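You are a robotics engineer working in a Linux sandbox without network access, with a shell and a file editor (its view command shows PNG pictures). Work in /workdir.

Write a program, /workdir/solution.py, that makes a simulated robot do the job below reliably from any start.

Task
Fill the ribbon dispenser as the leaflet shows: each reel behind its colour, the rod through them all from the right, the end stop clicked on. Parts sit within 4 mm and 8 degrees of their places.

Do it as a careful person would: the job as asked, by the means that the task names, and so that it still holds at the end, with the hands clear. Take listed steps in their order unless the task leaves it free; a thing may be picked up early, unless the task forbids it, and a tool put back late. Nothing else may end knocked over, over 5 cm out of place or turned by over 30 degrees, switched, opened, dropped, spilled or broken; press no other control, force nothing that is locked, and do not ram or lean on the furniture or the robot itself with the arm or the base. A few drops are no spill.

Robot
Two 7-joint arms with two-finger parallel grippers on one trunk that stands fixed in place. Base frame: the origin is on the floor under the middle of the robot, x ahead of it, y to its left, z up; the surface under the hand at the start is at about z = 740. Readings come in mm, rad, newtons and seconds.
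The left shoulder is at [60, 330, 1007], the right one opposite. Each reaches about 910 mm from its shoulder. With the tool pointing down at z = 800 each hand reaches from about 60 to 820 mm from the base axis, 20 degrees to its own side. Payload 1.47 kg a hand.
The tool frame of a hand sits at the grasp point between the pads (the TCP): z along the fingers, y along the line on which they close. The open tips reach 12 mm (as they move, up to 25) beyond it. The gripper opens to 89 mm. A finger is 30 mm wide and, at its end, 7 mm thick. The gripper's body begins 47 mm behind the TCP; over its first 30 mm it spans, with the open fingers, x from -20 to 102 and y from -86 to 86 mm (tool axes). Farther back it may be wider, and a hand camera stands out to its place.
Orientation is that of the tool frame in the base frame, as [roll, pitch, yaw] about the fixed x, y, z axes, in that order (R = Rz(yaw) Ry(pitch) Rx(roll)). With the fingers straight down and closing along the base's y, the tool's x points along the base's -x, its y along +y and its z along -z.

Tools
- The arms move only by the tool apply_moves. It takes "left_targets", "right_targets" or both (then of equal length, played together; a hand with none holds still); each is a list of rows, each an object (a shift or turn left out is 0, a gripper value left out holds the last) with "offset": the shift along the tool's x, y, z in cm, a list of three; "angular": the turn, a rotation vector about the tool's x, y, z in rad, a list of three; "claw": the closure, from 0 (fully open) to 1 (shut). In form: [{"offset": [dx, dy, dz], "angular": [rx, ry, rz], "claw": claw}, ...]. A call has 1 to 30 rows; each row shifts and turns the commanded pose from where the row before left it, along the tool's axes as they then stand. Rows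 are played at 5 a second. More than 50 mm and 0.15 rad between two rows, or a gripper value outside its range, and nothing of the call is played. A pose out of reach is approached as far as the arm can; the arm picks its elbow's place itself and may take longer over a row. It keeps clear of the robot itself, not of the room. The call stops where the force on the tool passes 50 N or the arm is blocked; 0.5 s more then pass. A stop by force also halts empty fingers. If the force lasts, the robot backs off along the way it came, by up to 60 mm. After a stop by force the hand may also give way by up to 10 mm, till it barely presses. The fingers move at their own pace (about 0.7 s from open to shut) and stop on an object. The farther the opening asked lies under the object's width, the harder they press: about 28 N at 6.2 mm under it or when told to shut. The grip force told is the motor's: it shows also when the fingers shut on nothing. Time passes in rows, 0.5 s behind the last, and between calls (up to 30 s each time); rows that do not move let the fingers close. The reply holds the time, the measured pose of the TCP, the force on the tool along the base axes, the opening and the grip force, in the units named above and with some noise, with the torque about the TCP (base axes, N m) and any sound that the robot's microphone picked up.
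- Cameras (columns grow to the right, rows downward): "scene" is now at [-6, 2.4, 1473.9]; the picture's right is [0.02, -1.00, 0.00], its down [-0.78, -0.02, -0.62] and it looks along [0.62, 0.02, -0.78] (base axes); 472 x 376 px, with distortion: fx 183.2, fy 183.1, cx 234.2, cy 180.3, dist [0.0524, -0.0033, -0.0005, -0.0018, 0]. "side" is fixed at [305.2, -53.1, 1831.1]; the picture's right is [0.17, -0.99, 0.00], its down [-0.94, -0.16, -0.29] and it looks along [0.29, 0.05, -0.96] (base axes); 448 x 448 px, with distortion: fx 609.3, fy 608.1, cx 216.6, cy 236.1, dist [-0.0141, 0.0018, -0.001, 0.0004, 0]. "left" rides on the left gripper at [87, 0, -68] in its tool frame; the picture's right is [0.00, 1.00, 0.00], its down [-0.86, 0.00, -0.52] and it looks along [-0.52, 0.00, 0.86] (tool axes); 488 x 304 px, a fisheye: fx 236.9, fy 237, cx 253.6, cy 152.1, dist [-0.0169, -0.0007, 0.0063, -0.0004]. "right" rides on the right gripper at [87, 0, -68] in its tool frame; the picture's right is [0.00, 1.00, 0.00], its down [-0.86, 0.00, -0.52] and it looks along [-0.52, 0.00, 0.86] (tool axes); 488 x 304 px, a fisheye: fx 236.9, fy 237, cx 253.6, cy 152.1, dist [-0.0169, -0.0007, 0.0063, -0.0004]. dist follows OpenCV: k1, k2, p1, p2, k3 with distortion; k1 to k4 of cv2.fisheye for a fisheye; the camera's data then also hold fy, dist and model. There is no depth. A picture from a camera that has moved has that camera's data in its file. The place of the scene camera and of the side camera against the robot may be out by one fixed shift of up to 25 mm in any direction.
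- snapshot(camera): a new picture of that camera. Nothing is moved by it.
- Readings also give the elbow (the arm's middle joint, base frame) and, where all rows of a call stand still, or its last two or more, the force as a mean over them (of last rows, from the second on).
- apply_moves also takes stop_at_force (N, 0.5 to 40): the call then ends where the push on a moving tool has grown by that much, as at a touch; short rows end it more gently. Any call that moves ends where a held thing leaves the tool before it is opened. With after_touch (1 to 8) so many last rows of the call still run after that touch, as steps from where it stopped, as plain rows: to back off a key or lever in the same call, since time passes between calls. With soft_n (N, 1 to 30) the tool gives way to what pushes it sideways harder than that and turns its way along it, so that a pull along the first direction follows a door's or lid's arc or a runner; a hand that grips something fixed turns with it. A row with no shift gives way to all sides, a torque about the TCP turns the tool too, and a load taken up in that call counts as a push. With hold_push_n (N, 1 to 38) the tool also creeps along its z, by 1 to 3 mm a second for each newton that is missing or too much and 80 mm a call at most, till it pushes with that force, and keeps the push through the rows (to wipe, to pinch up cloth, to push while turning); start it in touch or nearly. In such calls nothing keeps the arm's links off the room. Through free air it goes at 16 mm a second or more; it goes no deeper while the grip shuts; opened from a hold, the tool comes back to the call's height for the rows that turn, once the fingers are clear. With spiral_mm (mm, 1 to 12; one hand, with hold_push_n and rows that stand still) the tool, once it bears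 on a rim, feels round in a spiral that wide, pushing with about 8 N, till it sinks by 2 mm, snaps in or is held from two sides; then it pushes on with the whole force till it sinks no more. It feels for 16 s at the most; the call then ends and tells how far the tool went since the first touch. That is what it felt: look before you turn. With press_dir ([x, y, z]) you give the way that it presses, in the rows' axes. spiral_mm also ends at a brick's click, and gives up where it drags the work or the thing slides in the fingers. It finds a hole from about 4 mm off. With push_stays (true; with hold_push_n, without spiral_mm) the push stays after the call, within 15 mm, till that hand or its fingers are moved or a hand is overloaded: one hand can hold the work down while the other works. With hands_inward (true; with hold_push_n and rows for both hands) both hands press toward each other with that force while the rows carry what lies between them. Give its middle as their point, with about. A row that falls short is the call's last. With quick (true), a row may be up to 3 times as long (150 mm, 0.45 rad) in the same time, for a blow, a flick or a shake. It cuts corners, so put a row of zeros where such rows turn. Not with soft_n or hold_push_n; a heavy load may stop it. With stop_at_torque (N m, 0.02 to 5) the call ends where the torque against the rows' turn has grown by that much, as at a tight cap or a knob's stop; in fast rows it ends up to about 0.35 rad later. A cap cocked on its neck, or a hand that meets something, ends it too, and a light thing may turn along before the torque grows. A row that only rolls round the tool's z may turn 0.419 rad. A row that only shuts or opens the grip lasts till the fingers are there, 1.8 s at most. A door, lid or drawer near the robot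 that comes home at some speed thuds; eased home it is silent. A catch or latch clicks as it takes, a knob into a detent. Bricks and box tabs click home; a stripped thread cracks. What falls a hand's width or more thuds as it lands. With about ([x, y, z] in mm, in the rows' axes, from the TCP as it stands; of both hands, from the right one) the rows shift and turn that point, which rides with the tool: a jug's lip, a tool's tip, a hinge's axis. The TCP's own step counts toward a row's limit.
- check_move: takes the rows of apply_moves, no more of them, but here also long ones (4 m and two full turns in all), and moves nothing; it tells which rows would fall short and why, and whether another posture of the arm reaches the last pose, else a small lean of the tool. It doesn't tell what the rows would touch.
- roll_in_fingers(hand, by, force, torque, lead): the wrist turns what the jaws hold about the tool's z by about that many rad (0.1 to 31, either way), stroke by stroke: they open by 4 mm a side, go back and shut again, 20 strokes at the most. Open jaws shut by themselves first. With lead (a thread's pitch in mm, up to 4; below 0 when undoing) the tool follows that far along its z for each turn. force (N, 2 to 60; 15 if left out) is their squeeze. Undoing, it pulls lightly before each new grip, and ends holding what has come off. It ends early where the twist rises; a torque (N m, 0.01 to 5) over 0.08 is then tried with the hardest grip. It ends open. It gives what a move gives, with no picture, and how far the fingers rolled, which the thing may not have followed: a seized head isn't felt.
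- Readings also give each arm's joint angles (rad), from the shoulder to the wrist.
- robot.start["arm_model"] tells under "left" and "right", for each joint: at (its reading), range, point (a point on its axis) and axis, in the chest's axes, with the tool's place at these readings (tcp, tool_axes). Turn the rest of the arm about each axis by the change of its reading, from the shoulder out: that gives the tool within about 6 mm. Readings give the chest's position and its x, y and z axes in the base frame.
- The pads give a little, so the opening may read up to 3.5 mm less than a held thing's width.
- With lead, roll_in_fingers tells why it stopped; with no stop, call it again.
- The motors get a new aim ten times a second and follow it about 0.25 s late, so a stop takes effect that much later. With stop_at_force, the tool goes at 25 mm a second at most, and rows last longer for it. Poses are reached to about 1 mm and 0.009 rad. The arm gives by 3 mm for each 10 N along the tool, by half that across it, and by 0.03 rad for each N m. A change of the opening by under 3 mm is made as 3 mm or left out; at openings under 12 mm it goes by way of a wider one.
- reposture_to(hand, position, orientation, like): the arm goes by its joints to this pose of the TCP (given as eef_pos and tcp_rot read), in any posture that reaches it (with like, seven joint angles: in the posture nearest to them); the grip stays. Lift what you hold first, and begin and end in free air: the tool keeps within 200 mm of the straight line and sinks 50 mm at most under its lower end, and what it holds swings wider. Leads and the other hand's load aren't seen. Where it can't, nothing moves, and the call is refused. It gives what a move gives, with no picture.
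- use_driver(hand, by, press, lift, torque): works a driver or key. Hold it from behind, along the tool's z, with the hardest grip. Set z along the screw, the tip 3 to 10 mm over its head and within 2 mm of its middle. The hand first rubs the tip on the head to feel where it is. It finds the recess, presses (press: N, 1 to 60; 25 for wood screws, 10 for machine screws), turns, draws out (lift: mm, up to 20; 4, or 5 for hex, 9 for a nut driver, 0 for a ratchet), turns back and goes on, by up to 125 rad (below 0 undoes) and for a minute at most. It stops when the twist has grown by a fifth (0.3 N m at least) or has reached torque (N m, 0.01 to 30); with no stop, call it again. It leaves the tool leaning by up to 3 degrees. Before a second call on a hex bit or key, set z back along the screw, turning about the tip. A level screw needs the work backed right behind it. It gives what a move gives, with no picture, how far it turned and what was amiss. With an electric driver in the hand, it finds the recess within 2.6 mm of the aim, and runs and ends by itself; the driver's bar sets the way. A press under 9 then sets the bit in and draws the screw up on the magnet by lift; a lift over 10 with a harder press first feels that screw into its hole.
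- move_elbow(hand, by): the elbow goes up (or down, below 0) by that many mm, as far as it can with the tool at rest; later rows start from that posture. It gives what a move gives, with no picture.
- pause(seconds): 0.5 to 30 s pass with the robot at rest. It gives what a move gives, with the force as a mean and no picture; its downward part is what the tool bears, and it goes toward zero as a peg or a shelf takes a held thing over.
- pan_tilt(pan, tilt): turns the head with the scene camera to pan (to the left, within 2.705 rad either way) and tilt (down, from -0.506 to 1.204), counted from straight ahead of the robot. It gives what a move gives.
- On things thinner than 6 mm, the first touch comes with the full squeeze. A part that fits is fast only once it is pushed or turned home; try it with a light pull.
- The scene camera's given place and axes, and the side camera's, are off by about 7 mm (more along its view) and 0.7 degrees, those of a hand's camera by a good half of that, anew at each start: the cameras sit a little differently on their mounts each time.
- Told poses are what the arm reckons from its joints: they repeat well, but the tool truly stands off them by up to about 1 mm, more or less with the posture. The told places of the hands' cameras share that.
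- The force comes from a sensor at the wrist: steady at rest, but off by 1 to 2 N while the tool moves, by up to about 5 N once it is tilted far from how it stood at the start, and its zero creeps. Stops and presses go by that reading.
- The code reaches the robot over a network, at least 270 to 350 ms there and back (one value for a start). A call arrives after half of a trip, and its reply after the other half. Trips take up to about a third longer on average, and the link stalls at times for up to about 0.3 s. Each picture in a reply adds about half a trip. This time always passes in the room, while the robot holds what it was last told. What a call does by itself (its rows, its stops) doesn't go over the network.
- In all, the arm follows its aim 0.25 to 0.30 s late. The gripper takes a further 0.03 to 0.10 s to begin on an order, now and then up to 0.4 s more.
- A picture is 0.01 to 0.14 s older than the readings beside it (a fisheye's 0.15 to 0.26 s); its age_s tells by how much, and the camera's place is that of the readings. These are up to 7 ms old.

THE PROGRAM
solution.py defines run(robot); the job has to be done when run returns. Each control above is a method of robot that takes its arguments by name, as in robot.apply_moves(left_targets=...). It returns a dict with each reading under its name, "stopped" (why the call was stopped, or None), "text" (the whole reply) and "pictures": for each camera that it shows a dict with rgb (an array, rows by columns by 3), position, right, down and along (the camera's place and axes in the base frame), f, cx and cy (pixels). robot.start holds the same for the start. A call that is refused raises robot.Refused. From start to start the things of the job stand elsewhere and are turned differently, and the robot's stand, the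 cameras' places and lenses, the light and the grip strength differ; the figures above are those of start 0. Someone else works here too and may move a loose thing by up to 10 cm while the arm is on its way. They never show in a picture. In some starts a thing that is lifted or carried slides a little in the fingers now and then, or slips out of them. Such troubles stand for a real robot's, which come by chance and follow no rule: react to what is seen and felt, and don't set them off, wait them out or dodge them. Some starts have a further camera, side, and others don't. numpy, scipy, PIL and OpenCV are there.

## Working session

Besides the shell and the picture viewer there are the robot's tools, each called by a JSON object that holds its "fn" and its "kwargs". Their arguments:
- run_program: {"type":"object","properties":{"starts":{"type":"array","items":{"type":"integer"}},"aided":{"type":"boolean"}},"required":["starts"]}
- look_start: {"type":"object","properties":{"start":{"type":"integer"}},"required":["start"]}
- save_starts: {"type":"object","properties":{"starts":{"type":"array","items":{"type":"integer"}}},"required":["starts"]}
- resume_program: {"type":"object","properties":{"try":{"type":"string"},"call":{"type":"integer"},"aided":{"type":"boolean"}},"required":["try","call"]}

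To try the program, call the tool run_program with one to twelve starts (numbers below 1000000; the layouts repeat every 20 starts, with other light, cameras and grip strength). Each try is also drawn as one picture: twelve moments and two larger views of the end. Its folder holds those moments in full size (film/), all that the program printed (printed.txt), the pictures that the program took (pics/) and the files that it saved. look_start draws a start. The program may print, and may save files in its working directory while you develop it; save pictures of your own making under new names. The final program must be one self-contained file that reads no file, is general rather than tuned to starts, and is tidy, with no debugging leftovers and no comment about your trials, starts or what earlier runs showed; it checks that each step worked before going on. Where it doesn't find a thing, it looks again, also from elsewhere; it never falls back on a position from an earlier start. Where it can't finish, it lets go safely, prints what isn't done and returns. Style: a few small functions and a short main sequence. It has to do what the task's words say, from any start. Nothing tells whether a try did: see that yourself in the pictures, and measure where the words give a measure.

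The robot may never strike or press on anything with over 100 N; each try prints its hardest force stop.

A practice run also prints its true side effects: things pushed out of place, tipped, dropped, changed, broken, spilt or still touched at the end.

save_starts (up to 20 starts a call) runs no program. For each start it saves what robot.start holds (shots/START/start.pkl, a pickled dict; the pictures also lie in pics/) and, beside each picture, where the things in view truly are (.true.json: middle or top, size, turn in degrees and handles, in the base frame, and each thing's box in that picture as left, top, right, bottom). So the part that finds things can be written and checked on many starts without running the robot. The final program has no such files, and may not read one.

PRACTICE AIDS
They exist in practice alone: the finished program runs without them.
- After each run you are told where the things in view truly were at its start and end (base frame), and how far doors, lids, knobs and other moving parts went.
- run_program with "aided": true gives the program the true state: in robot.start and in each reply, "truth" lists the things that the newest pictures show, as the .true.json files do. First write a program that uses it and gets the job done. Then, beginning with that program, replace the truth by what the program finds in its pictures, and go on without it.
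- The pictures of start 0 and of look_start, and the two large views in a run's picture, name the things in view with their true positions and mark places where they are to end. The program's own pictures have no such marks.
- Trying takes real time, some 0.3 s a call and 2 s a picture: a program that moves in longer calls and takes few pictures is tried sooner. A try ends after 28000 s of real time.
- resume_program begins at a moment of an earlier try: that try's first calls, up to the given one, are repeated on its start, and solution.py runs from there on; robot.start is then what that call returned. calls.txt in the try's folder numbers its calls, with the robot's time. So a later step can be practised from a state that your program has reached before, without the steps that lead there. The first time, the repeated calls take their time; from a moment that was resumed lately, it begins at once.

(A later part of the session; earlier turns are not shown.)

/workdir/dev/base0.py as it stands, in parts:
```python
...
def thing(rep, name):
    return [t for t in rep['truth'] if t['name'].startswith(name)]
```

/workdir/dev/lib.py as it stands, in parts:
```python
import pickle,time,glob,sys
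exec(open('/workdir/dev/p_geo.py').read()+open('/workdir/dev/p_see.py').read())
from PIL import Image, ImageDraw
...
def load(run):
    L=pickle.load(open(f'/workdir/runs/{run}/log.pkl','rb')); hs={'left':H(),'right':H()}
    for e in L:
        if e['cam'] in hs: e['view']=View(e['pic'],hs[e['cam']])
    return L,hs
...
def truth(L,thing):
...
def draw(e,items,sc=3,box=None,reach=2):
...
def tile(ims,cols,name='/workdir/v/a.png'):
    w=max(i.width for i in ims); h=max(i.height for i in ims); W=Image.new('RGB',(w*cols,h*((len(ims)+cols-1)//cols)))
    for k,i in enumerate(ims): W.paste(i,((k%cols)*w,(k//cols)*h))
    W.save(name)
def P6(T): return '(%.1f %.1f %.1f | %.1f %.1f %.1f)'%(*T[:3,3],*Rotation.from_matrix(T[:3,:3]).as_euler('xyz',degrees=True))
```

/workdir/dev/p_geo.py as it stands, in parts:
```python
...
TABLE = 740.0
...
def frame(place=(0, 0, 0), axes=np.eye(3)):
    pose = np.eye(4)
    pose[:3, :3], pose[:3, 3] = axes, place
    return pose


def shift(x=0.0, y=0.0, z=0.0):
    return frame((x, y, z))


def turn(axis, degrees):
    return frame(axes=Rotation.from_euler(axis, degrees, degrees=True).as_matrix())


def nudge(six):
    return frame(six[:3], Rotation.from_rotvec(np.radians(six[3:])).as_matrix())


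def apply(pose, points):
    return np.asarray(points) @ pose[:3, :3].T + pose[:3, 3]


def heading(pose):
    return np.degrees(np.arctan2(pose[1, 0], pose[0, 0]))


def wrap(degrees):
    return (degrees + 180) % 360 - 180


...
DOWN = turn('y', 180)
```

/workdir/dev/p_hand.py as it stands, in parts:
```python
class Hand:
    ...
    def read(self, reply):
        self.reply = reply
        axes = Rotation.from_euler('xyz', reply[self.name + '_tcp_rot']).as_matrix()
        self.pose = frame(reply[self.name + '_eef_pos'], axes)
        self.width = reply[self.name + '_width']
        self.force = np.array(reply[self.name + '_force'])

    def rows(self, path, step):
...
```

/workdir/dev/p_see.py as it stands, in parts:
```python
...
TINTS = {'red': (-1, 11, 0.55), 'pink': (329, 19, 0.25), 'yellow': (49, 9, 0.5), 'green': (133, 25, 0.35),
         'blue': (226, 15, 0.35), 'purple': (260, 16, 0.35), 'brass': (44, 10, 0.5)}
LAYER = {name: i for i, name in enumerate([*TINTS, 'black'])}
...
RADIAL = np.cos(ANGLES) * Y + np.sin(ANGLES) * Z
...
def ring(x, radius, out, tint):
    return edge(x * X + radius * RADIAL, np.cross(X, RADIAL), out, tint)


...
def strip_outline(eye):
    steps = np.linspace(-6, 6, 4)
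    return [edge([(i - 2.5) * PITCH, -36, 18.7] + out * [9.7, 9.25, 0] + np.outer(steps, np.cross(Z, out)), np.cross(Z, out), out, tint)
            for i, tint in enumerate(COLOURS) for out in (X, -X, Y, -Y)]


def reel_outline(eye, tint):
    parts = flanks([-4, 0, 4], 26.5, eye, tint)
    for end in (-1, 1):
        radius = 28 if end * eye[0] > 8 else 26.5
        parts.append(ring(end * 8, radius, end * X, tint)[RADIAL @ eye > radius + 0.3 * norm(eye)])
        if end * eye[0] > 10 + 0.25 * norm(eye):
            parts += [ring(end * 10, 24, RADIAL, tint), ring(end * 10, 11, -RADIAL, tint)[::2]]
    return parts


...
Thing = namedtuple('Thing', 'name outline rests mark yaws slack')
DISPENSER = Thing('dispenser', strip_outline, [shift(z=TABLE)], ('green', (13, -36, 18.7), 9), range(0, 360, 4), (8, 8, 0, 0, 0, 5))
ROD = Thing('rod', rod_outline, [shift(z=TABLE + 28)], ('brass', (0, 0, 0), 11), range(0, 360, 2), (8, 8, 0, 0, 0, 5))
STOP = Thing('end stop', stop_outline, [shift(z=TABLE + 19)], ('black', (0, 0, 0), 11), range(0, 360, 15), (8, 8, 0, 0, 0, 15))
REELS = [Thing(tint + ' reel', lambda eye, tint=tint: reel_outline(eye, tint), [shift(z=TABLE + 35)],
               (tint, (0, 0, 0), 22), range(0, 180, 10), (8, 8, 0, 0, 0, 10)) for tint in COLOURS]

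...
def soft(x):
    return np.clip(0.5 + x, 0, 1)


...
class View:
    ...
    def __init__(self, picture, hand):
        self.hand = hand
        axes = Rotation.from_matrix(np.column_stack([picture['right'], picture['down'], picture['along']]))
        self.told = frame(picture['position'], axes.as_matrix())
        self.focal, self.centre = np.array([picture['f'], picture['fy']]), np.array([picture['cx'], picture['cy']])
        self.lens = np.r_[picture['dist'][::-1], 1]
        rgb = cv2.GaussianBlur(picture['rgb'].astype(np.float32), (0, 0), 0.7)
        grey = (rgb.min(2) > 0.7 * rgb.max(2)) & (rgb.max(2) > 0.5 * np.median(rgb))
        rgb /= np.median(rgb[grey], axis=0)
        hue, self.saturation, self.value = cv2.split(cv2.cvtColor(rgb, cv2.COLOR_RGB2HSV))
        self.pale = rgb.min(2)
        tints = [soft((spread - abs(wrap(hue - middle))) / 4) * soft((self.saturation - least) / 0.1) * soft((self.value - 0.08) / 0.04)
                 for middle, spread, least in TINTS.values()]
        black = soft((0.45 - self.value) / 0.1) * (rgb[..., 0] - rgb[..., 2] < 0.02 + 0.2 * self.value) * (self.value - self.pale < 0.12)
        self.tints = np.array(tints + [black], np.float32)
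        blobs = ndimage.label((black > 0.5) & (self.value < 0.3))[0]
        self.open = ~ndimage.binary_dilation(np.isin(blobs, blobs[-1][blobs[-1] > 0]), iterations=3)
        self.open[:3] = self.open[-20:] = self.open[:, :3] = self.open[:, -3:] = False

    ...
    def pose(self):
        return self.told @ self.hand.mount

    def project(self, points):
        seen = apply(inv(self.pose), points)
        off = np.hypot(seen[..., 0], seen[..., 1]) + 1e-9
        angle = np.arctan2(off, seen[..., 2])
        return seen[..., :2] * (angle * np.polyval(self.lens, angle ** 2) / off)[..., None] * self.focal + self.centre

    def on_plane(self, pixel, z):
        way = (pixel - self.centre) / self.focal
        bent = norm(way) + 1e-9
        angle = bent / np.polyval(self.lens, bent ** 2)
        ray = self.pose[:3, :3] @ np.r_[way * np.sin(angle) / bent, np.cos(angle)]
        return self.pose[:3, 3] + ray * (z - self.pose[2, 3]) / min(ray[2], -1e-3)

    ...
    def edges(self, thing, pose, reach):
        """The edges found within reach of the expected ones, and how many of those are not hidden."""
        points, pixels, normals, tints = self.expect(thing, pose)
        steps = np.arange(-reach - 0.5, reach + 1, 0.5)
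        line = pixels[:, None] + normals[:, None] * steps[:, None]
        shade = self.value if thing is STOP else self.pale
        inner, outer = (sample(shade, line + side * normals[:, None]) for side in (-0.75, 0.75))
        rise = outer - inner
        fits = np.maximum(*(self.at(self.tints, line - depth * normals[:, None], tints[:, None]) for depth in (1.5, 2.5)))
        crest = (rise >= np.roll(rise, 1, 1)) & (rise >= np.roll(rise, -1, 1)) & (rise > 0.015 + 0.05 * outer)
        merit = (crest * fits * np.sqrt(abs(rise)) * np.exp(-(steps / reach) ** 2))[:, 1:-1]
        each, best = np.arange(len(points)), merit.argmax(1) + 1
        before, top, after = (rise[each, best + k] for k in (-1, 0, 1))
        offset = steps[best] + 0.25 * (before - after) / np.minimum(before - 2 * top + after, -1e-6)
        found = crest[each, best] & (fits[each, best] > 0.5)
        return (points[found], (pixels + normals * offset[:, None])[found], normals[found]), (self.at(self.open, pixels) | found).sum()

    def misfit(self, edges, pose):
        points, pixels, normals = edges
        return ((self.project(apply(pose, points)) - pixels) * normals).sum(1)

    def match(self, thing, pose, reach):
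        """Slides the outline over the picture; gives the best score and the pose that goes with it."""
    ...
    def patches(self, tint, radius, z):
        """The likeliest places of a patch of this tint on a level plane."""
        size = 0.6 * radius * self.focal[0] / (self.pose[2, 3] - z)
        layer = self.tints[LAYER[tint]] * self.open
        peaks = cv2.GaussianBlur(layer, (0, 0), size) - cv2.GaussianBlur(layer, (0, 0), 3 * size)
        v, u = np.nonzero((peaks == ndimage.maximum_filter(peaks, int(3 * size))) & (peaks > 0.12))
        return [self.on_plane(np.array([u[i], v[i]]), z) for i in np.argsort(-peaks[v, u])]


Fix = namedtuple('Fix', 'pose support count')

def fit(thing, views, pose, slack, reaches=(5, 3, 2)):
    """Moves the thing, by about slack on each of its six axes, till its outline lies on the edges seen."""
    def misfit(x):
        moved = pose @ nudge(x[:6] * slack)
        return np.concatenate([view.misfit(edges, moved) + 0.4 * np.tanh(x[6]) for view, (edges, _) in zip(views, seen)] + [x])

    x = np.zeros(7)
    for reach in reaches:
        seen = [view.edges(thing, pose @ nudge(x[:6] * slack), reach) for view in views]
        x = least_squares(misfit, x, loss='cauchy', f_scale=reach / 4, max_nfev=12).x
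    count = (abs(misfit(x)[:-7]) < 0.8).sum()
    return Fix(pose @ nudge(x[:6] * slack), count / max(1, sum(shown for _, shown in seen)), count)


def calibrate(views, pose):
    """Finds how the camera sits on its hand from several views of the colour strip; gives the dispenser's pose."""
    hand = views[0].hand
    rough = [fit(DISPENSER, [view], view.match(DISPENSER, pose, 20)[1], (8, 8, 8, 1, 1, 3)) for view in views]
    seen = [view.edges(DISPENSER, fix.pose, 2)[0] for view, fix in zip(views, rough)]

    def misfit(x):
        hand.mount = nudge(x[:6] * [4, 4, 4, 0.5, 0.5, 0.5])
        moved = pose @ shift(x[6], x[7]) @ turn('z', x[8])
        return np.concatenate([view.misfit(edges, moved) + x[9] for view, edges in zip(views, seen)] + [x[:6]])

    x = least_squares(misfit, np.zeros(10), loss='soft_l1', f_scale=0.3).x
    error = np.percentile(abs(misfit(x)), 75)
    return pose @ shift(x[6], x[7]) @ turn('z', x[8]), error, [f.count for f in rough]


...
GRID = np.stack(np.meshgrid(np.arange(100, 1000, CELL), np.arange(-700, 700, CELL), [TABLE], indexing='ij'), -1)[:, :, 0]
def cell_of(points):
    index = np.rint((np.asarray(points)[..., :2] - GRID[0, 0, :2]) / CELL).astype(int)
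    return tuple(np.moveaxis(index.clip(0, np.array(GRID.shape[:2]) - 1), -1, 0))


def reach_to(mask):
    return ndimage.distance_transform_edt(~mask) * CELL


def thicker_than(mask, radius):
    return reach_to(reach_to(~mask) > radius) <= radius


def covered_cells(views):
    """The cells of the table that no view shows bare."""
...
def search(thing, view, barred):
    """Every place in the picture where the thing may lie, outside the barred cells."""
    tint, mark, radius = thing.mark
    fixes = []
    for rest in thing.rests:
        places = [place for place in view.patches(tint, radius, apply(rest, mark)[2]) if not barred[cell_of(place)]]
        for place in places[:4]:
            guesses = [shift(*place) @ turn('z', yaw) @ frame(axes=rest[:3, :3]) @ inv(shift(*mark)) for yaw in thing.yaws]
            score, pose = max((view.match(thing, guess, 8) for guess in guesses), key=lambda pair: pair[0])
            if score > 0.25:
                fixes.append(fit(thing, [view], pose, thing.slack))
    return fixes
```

```bash
cd /workdir/dev
python3 - <<'E'
s=open('p_see.py').read()
s=s.replace("out * [9.7, 9.25, 0]","out * [10, 9.5, 0]")
a=s.index("    for end in (-1, 1):\n        radius = 28"); b=s.index("    return parts")
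s=s[:a]+'''    for end in (-1, 1):
        parts.append(ring(end * 8.5, 28, end * X, tint)[RADIAL @ eye > 28 + 0.3 * norm(eye)])
        if end * eye[0] > 10 + 0.3 * norm(eye):
            parts += [ring(end * 10.1, 24.5, RADIAL, tint), ring(end * 10.1, 11, -RADIAL, tint)[::2]]
'''+s[b:]
s=s.replace("+ 0.4 * np.tanh(x[6]) for","+ 0.4 * np.tanh(x[6]) - 0.4 for")
s=s.replace("< 0.02 + 0.2 * self.value","< 0.02 + 0.15 * self.value")
s=s.replace("(8, 8, 0, 0, 0, 5))\nROD","(8, 8, 3, 0, 0, 5))\nROD")
s=s.replace("[shift(z=TABLE + 35)],\n               (tint, (0, 0, 0), 22), range(0, 180, 10), (8, 8, 0, 0, 0, 10))","[shift(z=TABLE + 35)],\n               (tint, (0, 0, 0), 22), range(0, 180, 10), (8, 8, 3, 0, 0, 10))")
s=s.replace("Fix = namedtuple('Fix', 'pose support count')","Fix = namedtuple('Fix', 'pose merit count')")
s=s.replace("""    count = (abs(misfit(x)[:-7]) < 0.8).sum()
    return Fix(pose @ nudge(x[:6] * slack), count / max(1, sum(shown for _, shown in seen)), count)""",
"""    count = (abs(misfit(x)[:-7]) < 0.8).sum()
    return Fix(pose @ nudge(x[:6] * slack), count / max(30, sum(shown for _, shown in seen)), count)""")
s=s.replace("""        return [self.on_plane(np.array([u[i], v[i]]), z) for i in np.argsort(-peaks[v, u])]""","""        return [np.array([u[i], v[i]]) for i in np.argsort(-peaks[v, u])]""")
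s=s.replace('"""The likeliest places of a patch of this tint on a level plane."""','"""The pixels where a patch of this tint and size may lie at this height, the likeliest first."""')
s=s.replace("""        places = [place for place in view.patches(tint, radius, apply(rest, mark)[2]) if not barred[cell_of(place)]]
        for place in places[:4]:
""","""        z = apply(rest, mark)[2]
        pixels = [pixel for pixel in view.patches(tint, radius, z) if not barred[cell_of(view.on_plane(pixel, TABLE))]]
        for pixel in pixels[:4]:
            place = view.on_plane(pixel, z)
""")
s=s.replace("return pose @ shift(x[6], x[7]) @ turn('z', x[8]), error, [f.count for f in rough]","return pose @ shift(x[6], x[7]) @ turn('z', x[8]), error")
s+='''

def barred_cells(covered):
    """Where nothing of the job can lie: off the table, out of reach, or under something as big as the leaflet."""
    return (reach_to(thicker_than(covered, 85)) < 6) | (abs(GRID[..., 0] - 540) > 340) | (abs(GRID[..., 1]) > 620)
'''
open('p_see.py','w').write(s)
E
cat > t11.py <<'E'
from lib import *
runs=sys.argv[1:]
for run in runs:
    L,hs=load(run); V=[e['view'] for e in L[:6]]; bar=barred_cells(covered_cells(V)); D=truth(L,DISPENSER); print(run,end=' ')
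    inside=(abs(apply(inv(D),GRID)[...,:2])<[100,64]).all(-1)
    for th in [DISPENSER,ROD,STOP]+REELS:
        T=truth(L,th); good=[(0,0,0)];bad=[(0,0)]
        for i,v in enumerate(V):
            for f in search(th,v,bar|(inside&(th is STOP))):
                d=norm(f.pose[:2,3]-T[:2,3]); a=wrap(heading(f.pose)-heading(T)); q=f.merit*v.match(th,f.pose,0)[0]
                if th not in (DISPENSER,ROD): a=wrap(2*a)/2
                (good if d<15 and abs(a)<10 else bad).append((q,f.merit,d))
        print('%s %.2f/%.2f %.2f/%.2f%s'%(th.name[:3],max(good)[0],max(bad)[0],max(g[1] for g in good),max(g[1] for g in bad),'!!' if max(good)<max(bad) else ''),end=' | ')
    print()
E
python3 t11.py 004_start2{0,1,2,3,4,5,6,7,8,9} 005_start8 005_start19
```

```text
004_start20 dis 0.98/0.00 0.98/0.00 | rod 0.41/0.24 0.55/0.47 | end 0.55/0.24 0.80/0.61 | red 0.83/0.06 0.91/0.25 | pin 0.91/0.13 0.91/0.38 | yel 0.88/0.12 0.94/0.35 | gre 0.77/0.14 0.85/0.38 | blu 0.94/0.10 0.97/0.34 | pur 0.79/0.05 0.88/0.15 | 
004_start21 dis 0.99/0.06 0.99/0.23 | rod 0.41/0.24 0.51/0.47 | end 0.60/0.31 0.91/0.57 | red 0.89/0.14 0.94/0.38 | pin 0.84/0.15 0.88/0.38 | yel 0.74/0.24 0.84/0.45 | gre 0.84/0.12 0.91/0.35 | blu 0.99/0.12 1.00/0.34 | pur 0.95/0.04 1.00/0.15 | 
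004_start22 dis 0.99/0.00 1.00/0.00 | rod 0.49/0.22 0.62/0.43 | end 0.46/0.32 0.71/0.61 | red 0.81/0.00 0.91/0.00 | pin 0.90/0.12 0.91/0.34 | yel 0.83/0.10 0.94/0.42 | gre 0.94/0.12 0.97/0.35 | blu 0.83/0.14 0.91/0.38 | pur 0.86/0.13 0.94/0.35 | 
004_start23 dis 0.98/0.00 0.98/0.00 | rod 0.55/0.23 0.79/0.61 | end 0.23/0.41 0.59/0.78!! | red 0.76/0.12 0.88/0.34 | pin 0.89/0.14 0.91/0.38 | yel 1.00/0.11 1.00/0.34 | gre 0.73/0.14 0.82/0.38 | blu 0.84/0.15 0.91/0.38 | pur 0.77/0.13 0.92/0.34 | 
004_start24 dis 0.96/0.00 0.96/0.00 | rod 0.43/0.20 0.59/0.43 | end 0.32/0.26 0.68/0.62 | red 0.89/0.10 0.97/0.31 | pin 0.74/0.09 0.79/0.28 | yel 0.94/0.11 0.97/0.34 | gre 0.87/0.11 0.94/0.34 | blu 0.72/0.10 0.85/0.31 | pur 0.84/0.13 0.94/0.38 | 
004_start25 dis 1.00/0.00 1.00/0.00 | rod 0.46/0.22 0.54/0.62 | end 0.64/0.18 0.89/0.42 | red 0.87/0.11 0.94/0.32 | pin 0.75/0.17 0.88/0.41 | yel 0.88/0.15 0.91/0.41 | gre 0.88/0.17 0.94/0.41 | blu 0.86/0.15 0.91/0.38 | pur 0.97/0.17 0.97/0.41 | 
004_start26 dis 0.97/0.00 0.97/0.00 | rod 0.54/0.16 0.66/0.53 | end 0.38/0.13 0.70/0.38 | red 0.87/0.14 0.91/0.38 | pin 0.80/0.17 0.88/0.41 | yel 0.89/0.11 0.94/0.31 | gre 0.79/0.13 0.84/0.38 | blu 0.85/0.13 0.88/0.38 | pur 0.77/0.17 0.88/0.41 | 
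004_start27 dis 0.99/0.00 0.99/0.00 | rod 0.35/0.19 0.43/0.43 | end 0.25/0.44 0.62/0.69!! | red 0.78/0.00 0.88/0.00 | pin 0.81/0.13 0.82/0.32 | yel 0.96/0.10 0.97/0.29 | gre 0.86/0.12 0.91/0.35 | blu 0.86/0.14 0.91/0.38 | pur 0.86/0.12 0.91/0.34 | 
004_start28 dis 1.00/0.00 1.00/0.00 | rod 0.48/0.25 0.56/0.53 | end 0.44/0.32 0.80/0.52 | red 0.93/0.12 0.97/0.34 | pin 0.73/0.17 0.79/0.41 | yel 1.00/0.16 1.00/0.41 | gre 0.83/0.11 0.91/0.29 | blu 0.94/0.17 0.97/0.41 | pur 0.81/0.13 0.94/0.34 | 
004_start29 dis 1.00/0.00 1.00/0.00 | rod 0.55/0.27 0.74/0.53 | end 0.36/0.22 0.70/0.46 | red 0.79/0.14 0.93/0.37 | pin 0.91/0.15 0.91/0.38 | yel 0.84/0.10 0.94/0.28 | gre 0.85/0.08 0.94/0.22 | blu 0.76/0.17 0.94/0.41 | pur 0.88/0.17 0.94/0.41 | 
005_start8 dis 1.00/0.00 1.00/0.00 | rod 0.50/0.24 0.55/0.54 | end 0.36/0.34 0.70/0.50 | red 0.94/0.12 0.97/0.34 | pin 0.83/0.17 0.84/0.41 | yel 0.99/0.14 1.00/0.38 | gre 0.75/0.12 0.88/0.32 | blu 0.94/0.17 0.97/0.41 | pur 0.91/0.12 0.97/0.34 | 
005_start19 dis 1.00/0.00 1.00/0.00 | rod 0.37/0.18 0.42/0.60 | end 0.15/0.08 0.48/0.32 | red 0.85/0.00 0.91/0.00 | pin 0.77/0.13 0.81/0.34 | yel 0.88/0.13 0.91/0.35 | gre 0.83/0.11 0.91/0.28 | blu 0.94/0.15 0.97/0.41 | pur 0.88/0.12 0.94/0.38 | 
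```

```bash
cd /workdir/dev; cat > t12.py <<'E'
from lib import *
ims=[]
for run,i in (('005_start19',1),('004_start23',0),('004_start27',0),('004_start24',0),('005_start8',1),('004_start21',0)):
    L,hs=load(run); v=L[i]['view']; T=truth(L,STOP); u=v.project(T[:3,3]).astype(int); c=(slice(max(0,u[1]-25),u[1]+25),slice(u[0]-25,u[0]+25))
    rgb=L[i]['pic']['rgb'][c]; g=np.dstack([v.tints[-1][c]]*3)*255; val=np.dstack([v.value[c]]*3)*200;  sat=np.dstack([v.saturation[c]]*3)*255
    ims.append(Image.fromarray(np.hstack([rgb,g,val,sat]).clip(0,255).astype(np.uint8)).resize((800,200),Image.NEAREST))
    m=(v.value[c]<0.4); print(run,np.percentile(v.value[c][m],[10,50]).round(2),np.percentile(v.saturation[c][m],[10,50,90]).round(2))
for run,i in (('005_start19',68),('004_start27',3),('004_start21',3),('005_start19',74)):
    L,hs=load(run); v=L[i]['view']; T=truth(L[i:],ROD); u=v.project(apply(T,[50,0,0])).astype(int); c=(slice(max(0,u[1]-50),max(0,u[1]-50)+100),slice(u[0]-30,u[0]+30))
    rgb=cv2.GaussianBlur(L[i]['pic']['rgb'].astype(np.float32),(0,0),.7); rgb/=np.median(rgb.reshape(-1,3),0); R,G,B=np.moveaxis(rgb[c],-1,0)
    ims.append(Image.fromarray(np.hstack([rgb[c]*130]+[np.dstack([x]*3)*200 for x in (B,B+R-G,(B+R-G)/R,B/G,v.tints[6][c])]).clip(0,255).astype(np.uint8)).resize((900,250),Image.NEAREST))
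tile(ims,2)
E
python3 t12.py
```

```text
005_start19 [0.15 0.23] [0.06 0.18 0.5 ]
004_start23 [0.14 0.21] [0.05 0.12 0.61]
004_start27 [0.14 0.23] [0.05 0.11 0.59]
004_start24 [0.15 0.21] [0.05 0.09 0.58]
005_start8 [0.12 0.22] [0.06 0.13 0.53]
004_start21 [0.12 0.2 ] [0.05 0.1  0.62]
```

View /workdir/v/a.png

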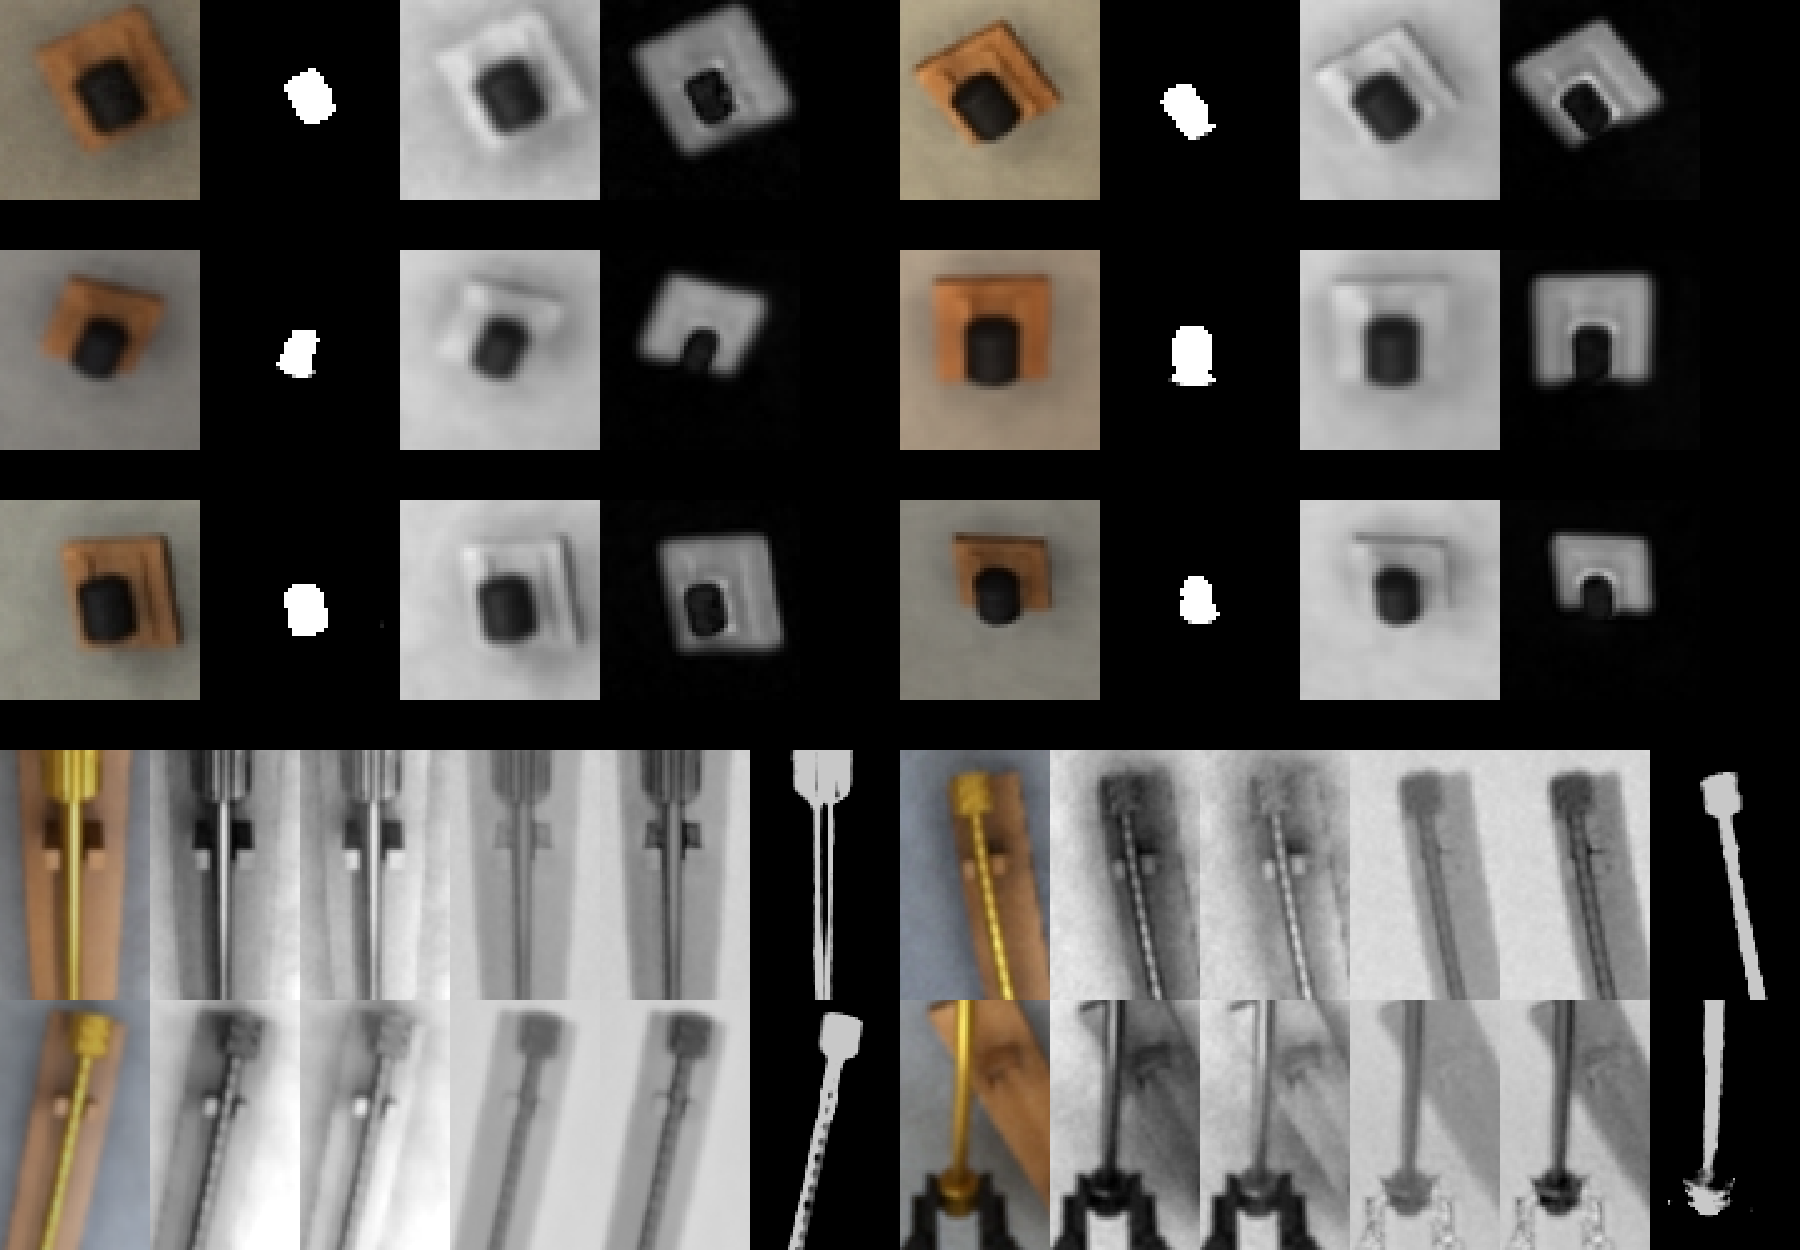

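```bash
cd /workdir/dev; python3 - <<'E'
s=open('p_see.py').read()
a=s.index("        self.pale = rgb.min(2)"); b=s.index("        self.open = ~nd")
s=s[:a]+'''        red, green, blue = cv2.split(rgb)
        self.shades = {'black': self.value, 'brass': (blue + 0.02) / (green + 0.02), None: rgb.min(2)}
        tints = [soft((spread - abs(wrap(hue - middle))) / 4) * soft((self.saturation - least) / 0.1) * soft((self.value - 0.08) / 0.04)
                 for middle, spread, least in TINTS.values()]
        black = (self.value < 0.4) & (red - blue < 0.02 + 0.15 * self.value) & (self.saturation < 0.45)
        black = ndimage.binary_opening(black, iterations=2)
        self.tints = np.array(tints + [ndimage.binary_dilation(black, iterations=3) & (self.value < 0.55)], np.float32)
        blobs = ndimage.label(black)[0]
'''+s[b:]
s=s.replace("blobs[-1][blobs[-1] > 0]","blobs[-4][blobs[-4] > 0]")
s=s.replace("shade = self.value if thing is STOP else self.pale","shade = self.shades.get(thing.mark[0], self.shades[None])")
s=s.replace("'brass': (44, 10, 0.5)","'brass': (45, 11, 0.42)")
open('p_see.py','w').write(s)
E
python3 t11.py 004_start2{0,1,2,3,4,5,6,7,8,9} 005_start8 005_start19 | cut -c1-120; cat > t13.py <<'E'
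from lib import *
for run in ('005_start8','005_start19'):
    L,hs=load(run); T=truth(L,DISPENSER); D={}
    for h,idx in (('left',[6,7,8,9]),('right',[37,38,39,40])): D[h]=calibrate([L[i]['view'] for i in idx],T)[0]
    for i in (68,69,70):
        v=L[i]['view']; P=truth(L[i:],ROD); f=fit(ROD,[v],v.match(ROD,P,16)[1],(8,8,3,0,0,5)); print(L[i]['tag'],P6(inv(P)@f.pose),round(f.merit,2))
    l=L[74]['last']; tcp=frame(l['right_eef_pos'],Rotation.from_euler('xyz',l['right_tcp_rot']).as_matrix()); G=tcp@DOWN@shift(5.5,0,-17)
    for sub in ([74,75],[75,76],[74,75,76]):
        V=[L[i]['view'] for i in sub]; f=fit(ROD,V,G@turn('y',2),(3,2,4,0,3,2),(12,6,3,2)); d=fit(DISPENSER,V,D['left'],(3,3,1,0,0,1))
        print(P6(inv(tcp@DOWN)@f.pose),round(f.merit,2),'tip',apply(inv(d.pose)@f.pose,[201,0,0]).round(1),P6(inv(D['left'])@d.pose),d.count)
tile([draw(L[i],[(ROD,f.pose)],3,(500,800)) for i in (74,75,76)],3)
E
python3 t13.py
```

```text
004_start20 dis 0.98/0.00 0.98/0.00 | rod 0.73/0.36 0.80/0.55 | end 1.00/0.72 1.00/0.75 | red 0.83/0.06 0.91/0.25 | pin 
004_start21 dis 0.99/0.06 0.99/0.23 | rod 0.76/0.23 0.81/0.47 | end 1.00/0.71 1.00/0.71 | red 0.89/0.14 0.94/0.38 | pin 
004_start22 dis 0.99/0.00 1.00/0.00 | rod 0.59/0.26 0.70/0.49 | end 1.00/0.49 1.00/0.54 | red 0.81/0.00 0.91/0.00 | pin 
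004_start23 dis 0.98/0.00 0.98/0.00 | rod 0.74/0.28 0.80/0.61 | end 1.00/0.15 1.00/0.37 | red 0.76/0.12 0.88/0.34 | pin 
004_start24 dis 0.96/0.00 0.96/0.00 | rod 0.71/0.25 0.79/0.50 | end 1.00/0.64 1.00/0.71 | red 0.89/0.10 0.97/0.31 | pin 
004_start25 dis 1.00/0.00 1.00/0.00 | rod 0.78/0.24 0.81/0.62 | end 1.00/0.25 1.00/0.39 | red 0.87/0.11 0.94/0.32 | pin 
004_start26 dis 0.97/0.00 0.97/0.00 | rod 0.71/0.24 0.81/0.57 | end 1.00/0.45 1.00/0.59 | red 0.87/0.14 0.91/0.38 | pin 
004_start27 dis 0.99/0.00 0.99/0.00 | rod 0.48/0.31 0.54/0.48 | end 1.00/0.00 1.00/0.00 | red 0.78/0.00 0.88/0.00 | pin 
004_start28 dis 1.00/0.00 1.00/0.00 | rod 0.70/0.27 0.78/0.54 | end 0.96/0.13 1.00/0.27 | red 0.93/0.12 0.97/0.34 | pin 
004_start29 dis 1.00/0.00 1.00/0.00 | rod 0.76/0.32 0.81/0.56 | end 1.00/0.06 1.00/0.38 | red 0.79/0.14 0.93/0.37 | pin 
005_start8 dis 1.00/0.00 1.00/0.00 | rod 0.74/0.25 0.83/0.59 | end 0.96/0.56 0.96/0.64 | red 0.94/0.12 0.97/0.34 | pin 0
005_start19 dis 1.00/0.00 1.00/0.00 | rod 0.65/0.25 0.72/0.57 | end 1.00/0.11 1.00/0.36 | red 0.85/0.00 0.91/0.00 | pin 
hover rod (3.1 -0.5 -4.8 | 0.0 0.0 0.6) 0.75
near rod (3.4 -0.7 -3.1 | 0.0 0.0 0.6) 0.72
around rod (1.5 -0.6 0.0 | 0.0 0.0 0.6) 0.75
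(10.0 -1.4 -15.2 | 0.0 -0.2 1.3) 0.74 tip [99.4  5.6 60.6] (3.1 -1.2 1.2 | 0.0 0.0 -0.3) 70
(8.5 -1.7 -15.4 | 0.0 0.1 1.2) 0.75 tip [100.9   5.9  60.8] (3.2 -0.5 -0.1 | 0.0 0.0 -0.4) 78
(8.6 -1.7 -15.6 | 0.0 -0.2 1.3) 0.73 tip [100.8   5.7  61.3] (3.2 -0.7 0.2 | 0.0 0.0 -0.5) 106
hover rod (2.5 0.3 -1.4 | 0.0 0.0 -0.3) 0.75
near rod (0.3 0.9 1.6 | 0.0 0.0 -0.5) 0.68
around rod (0.7 0.8 1.7 | 0.0 0.0 -0.3) 0.68
(9.9 0.1 -16.8 | 0.0 2.2 0.2) 0.69 tip [100.3   7.3  53.4] (0.2 0.0 0.1 | 0.0 0.0 -0.1) 65
(9.1 0.1 -16.6 | 0.0 2.1 0.3) 0.7 tip [101.    6.8  54. ] (0.3 0.1 -0.2 | 0.0 0.0 -0.1) 72
(9.0 0.0 -16.9 | 0.0 2.1 0.3) 0.71 tip [101.1   7.   53.8] (0.3 0.1 -0.1 | 0.0 0.0 -0.1) 102
```

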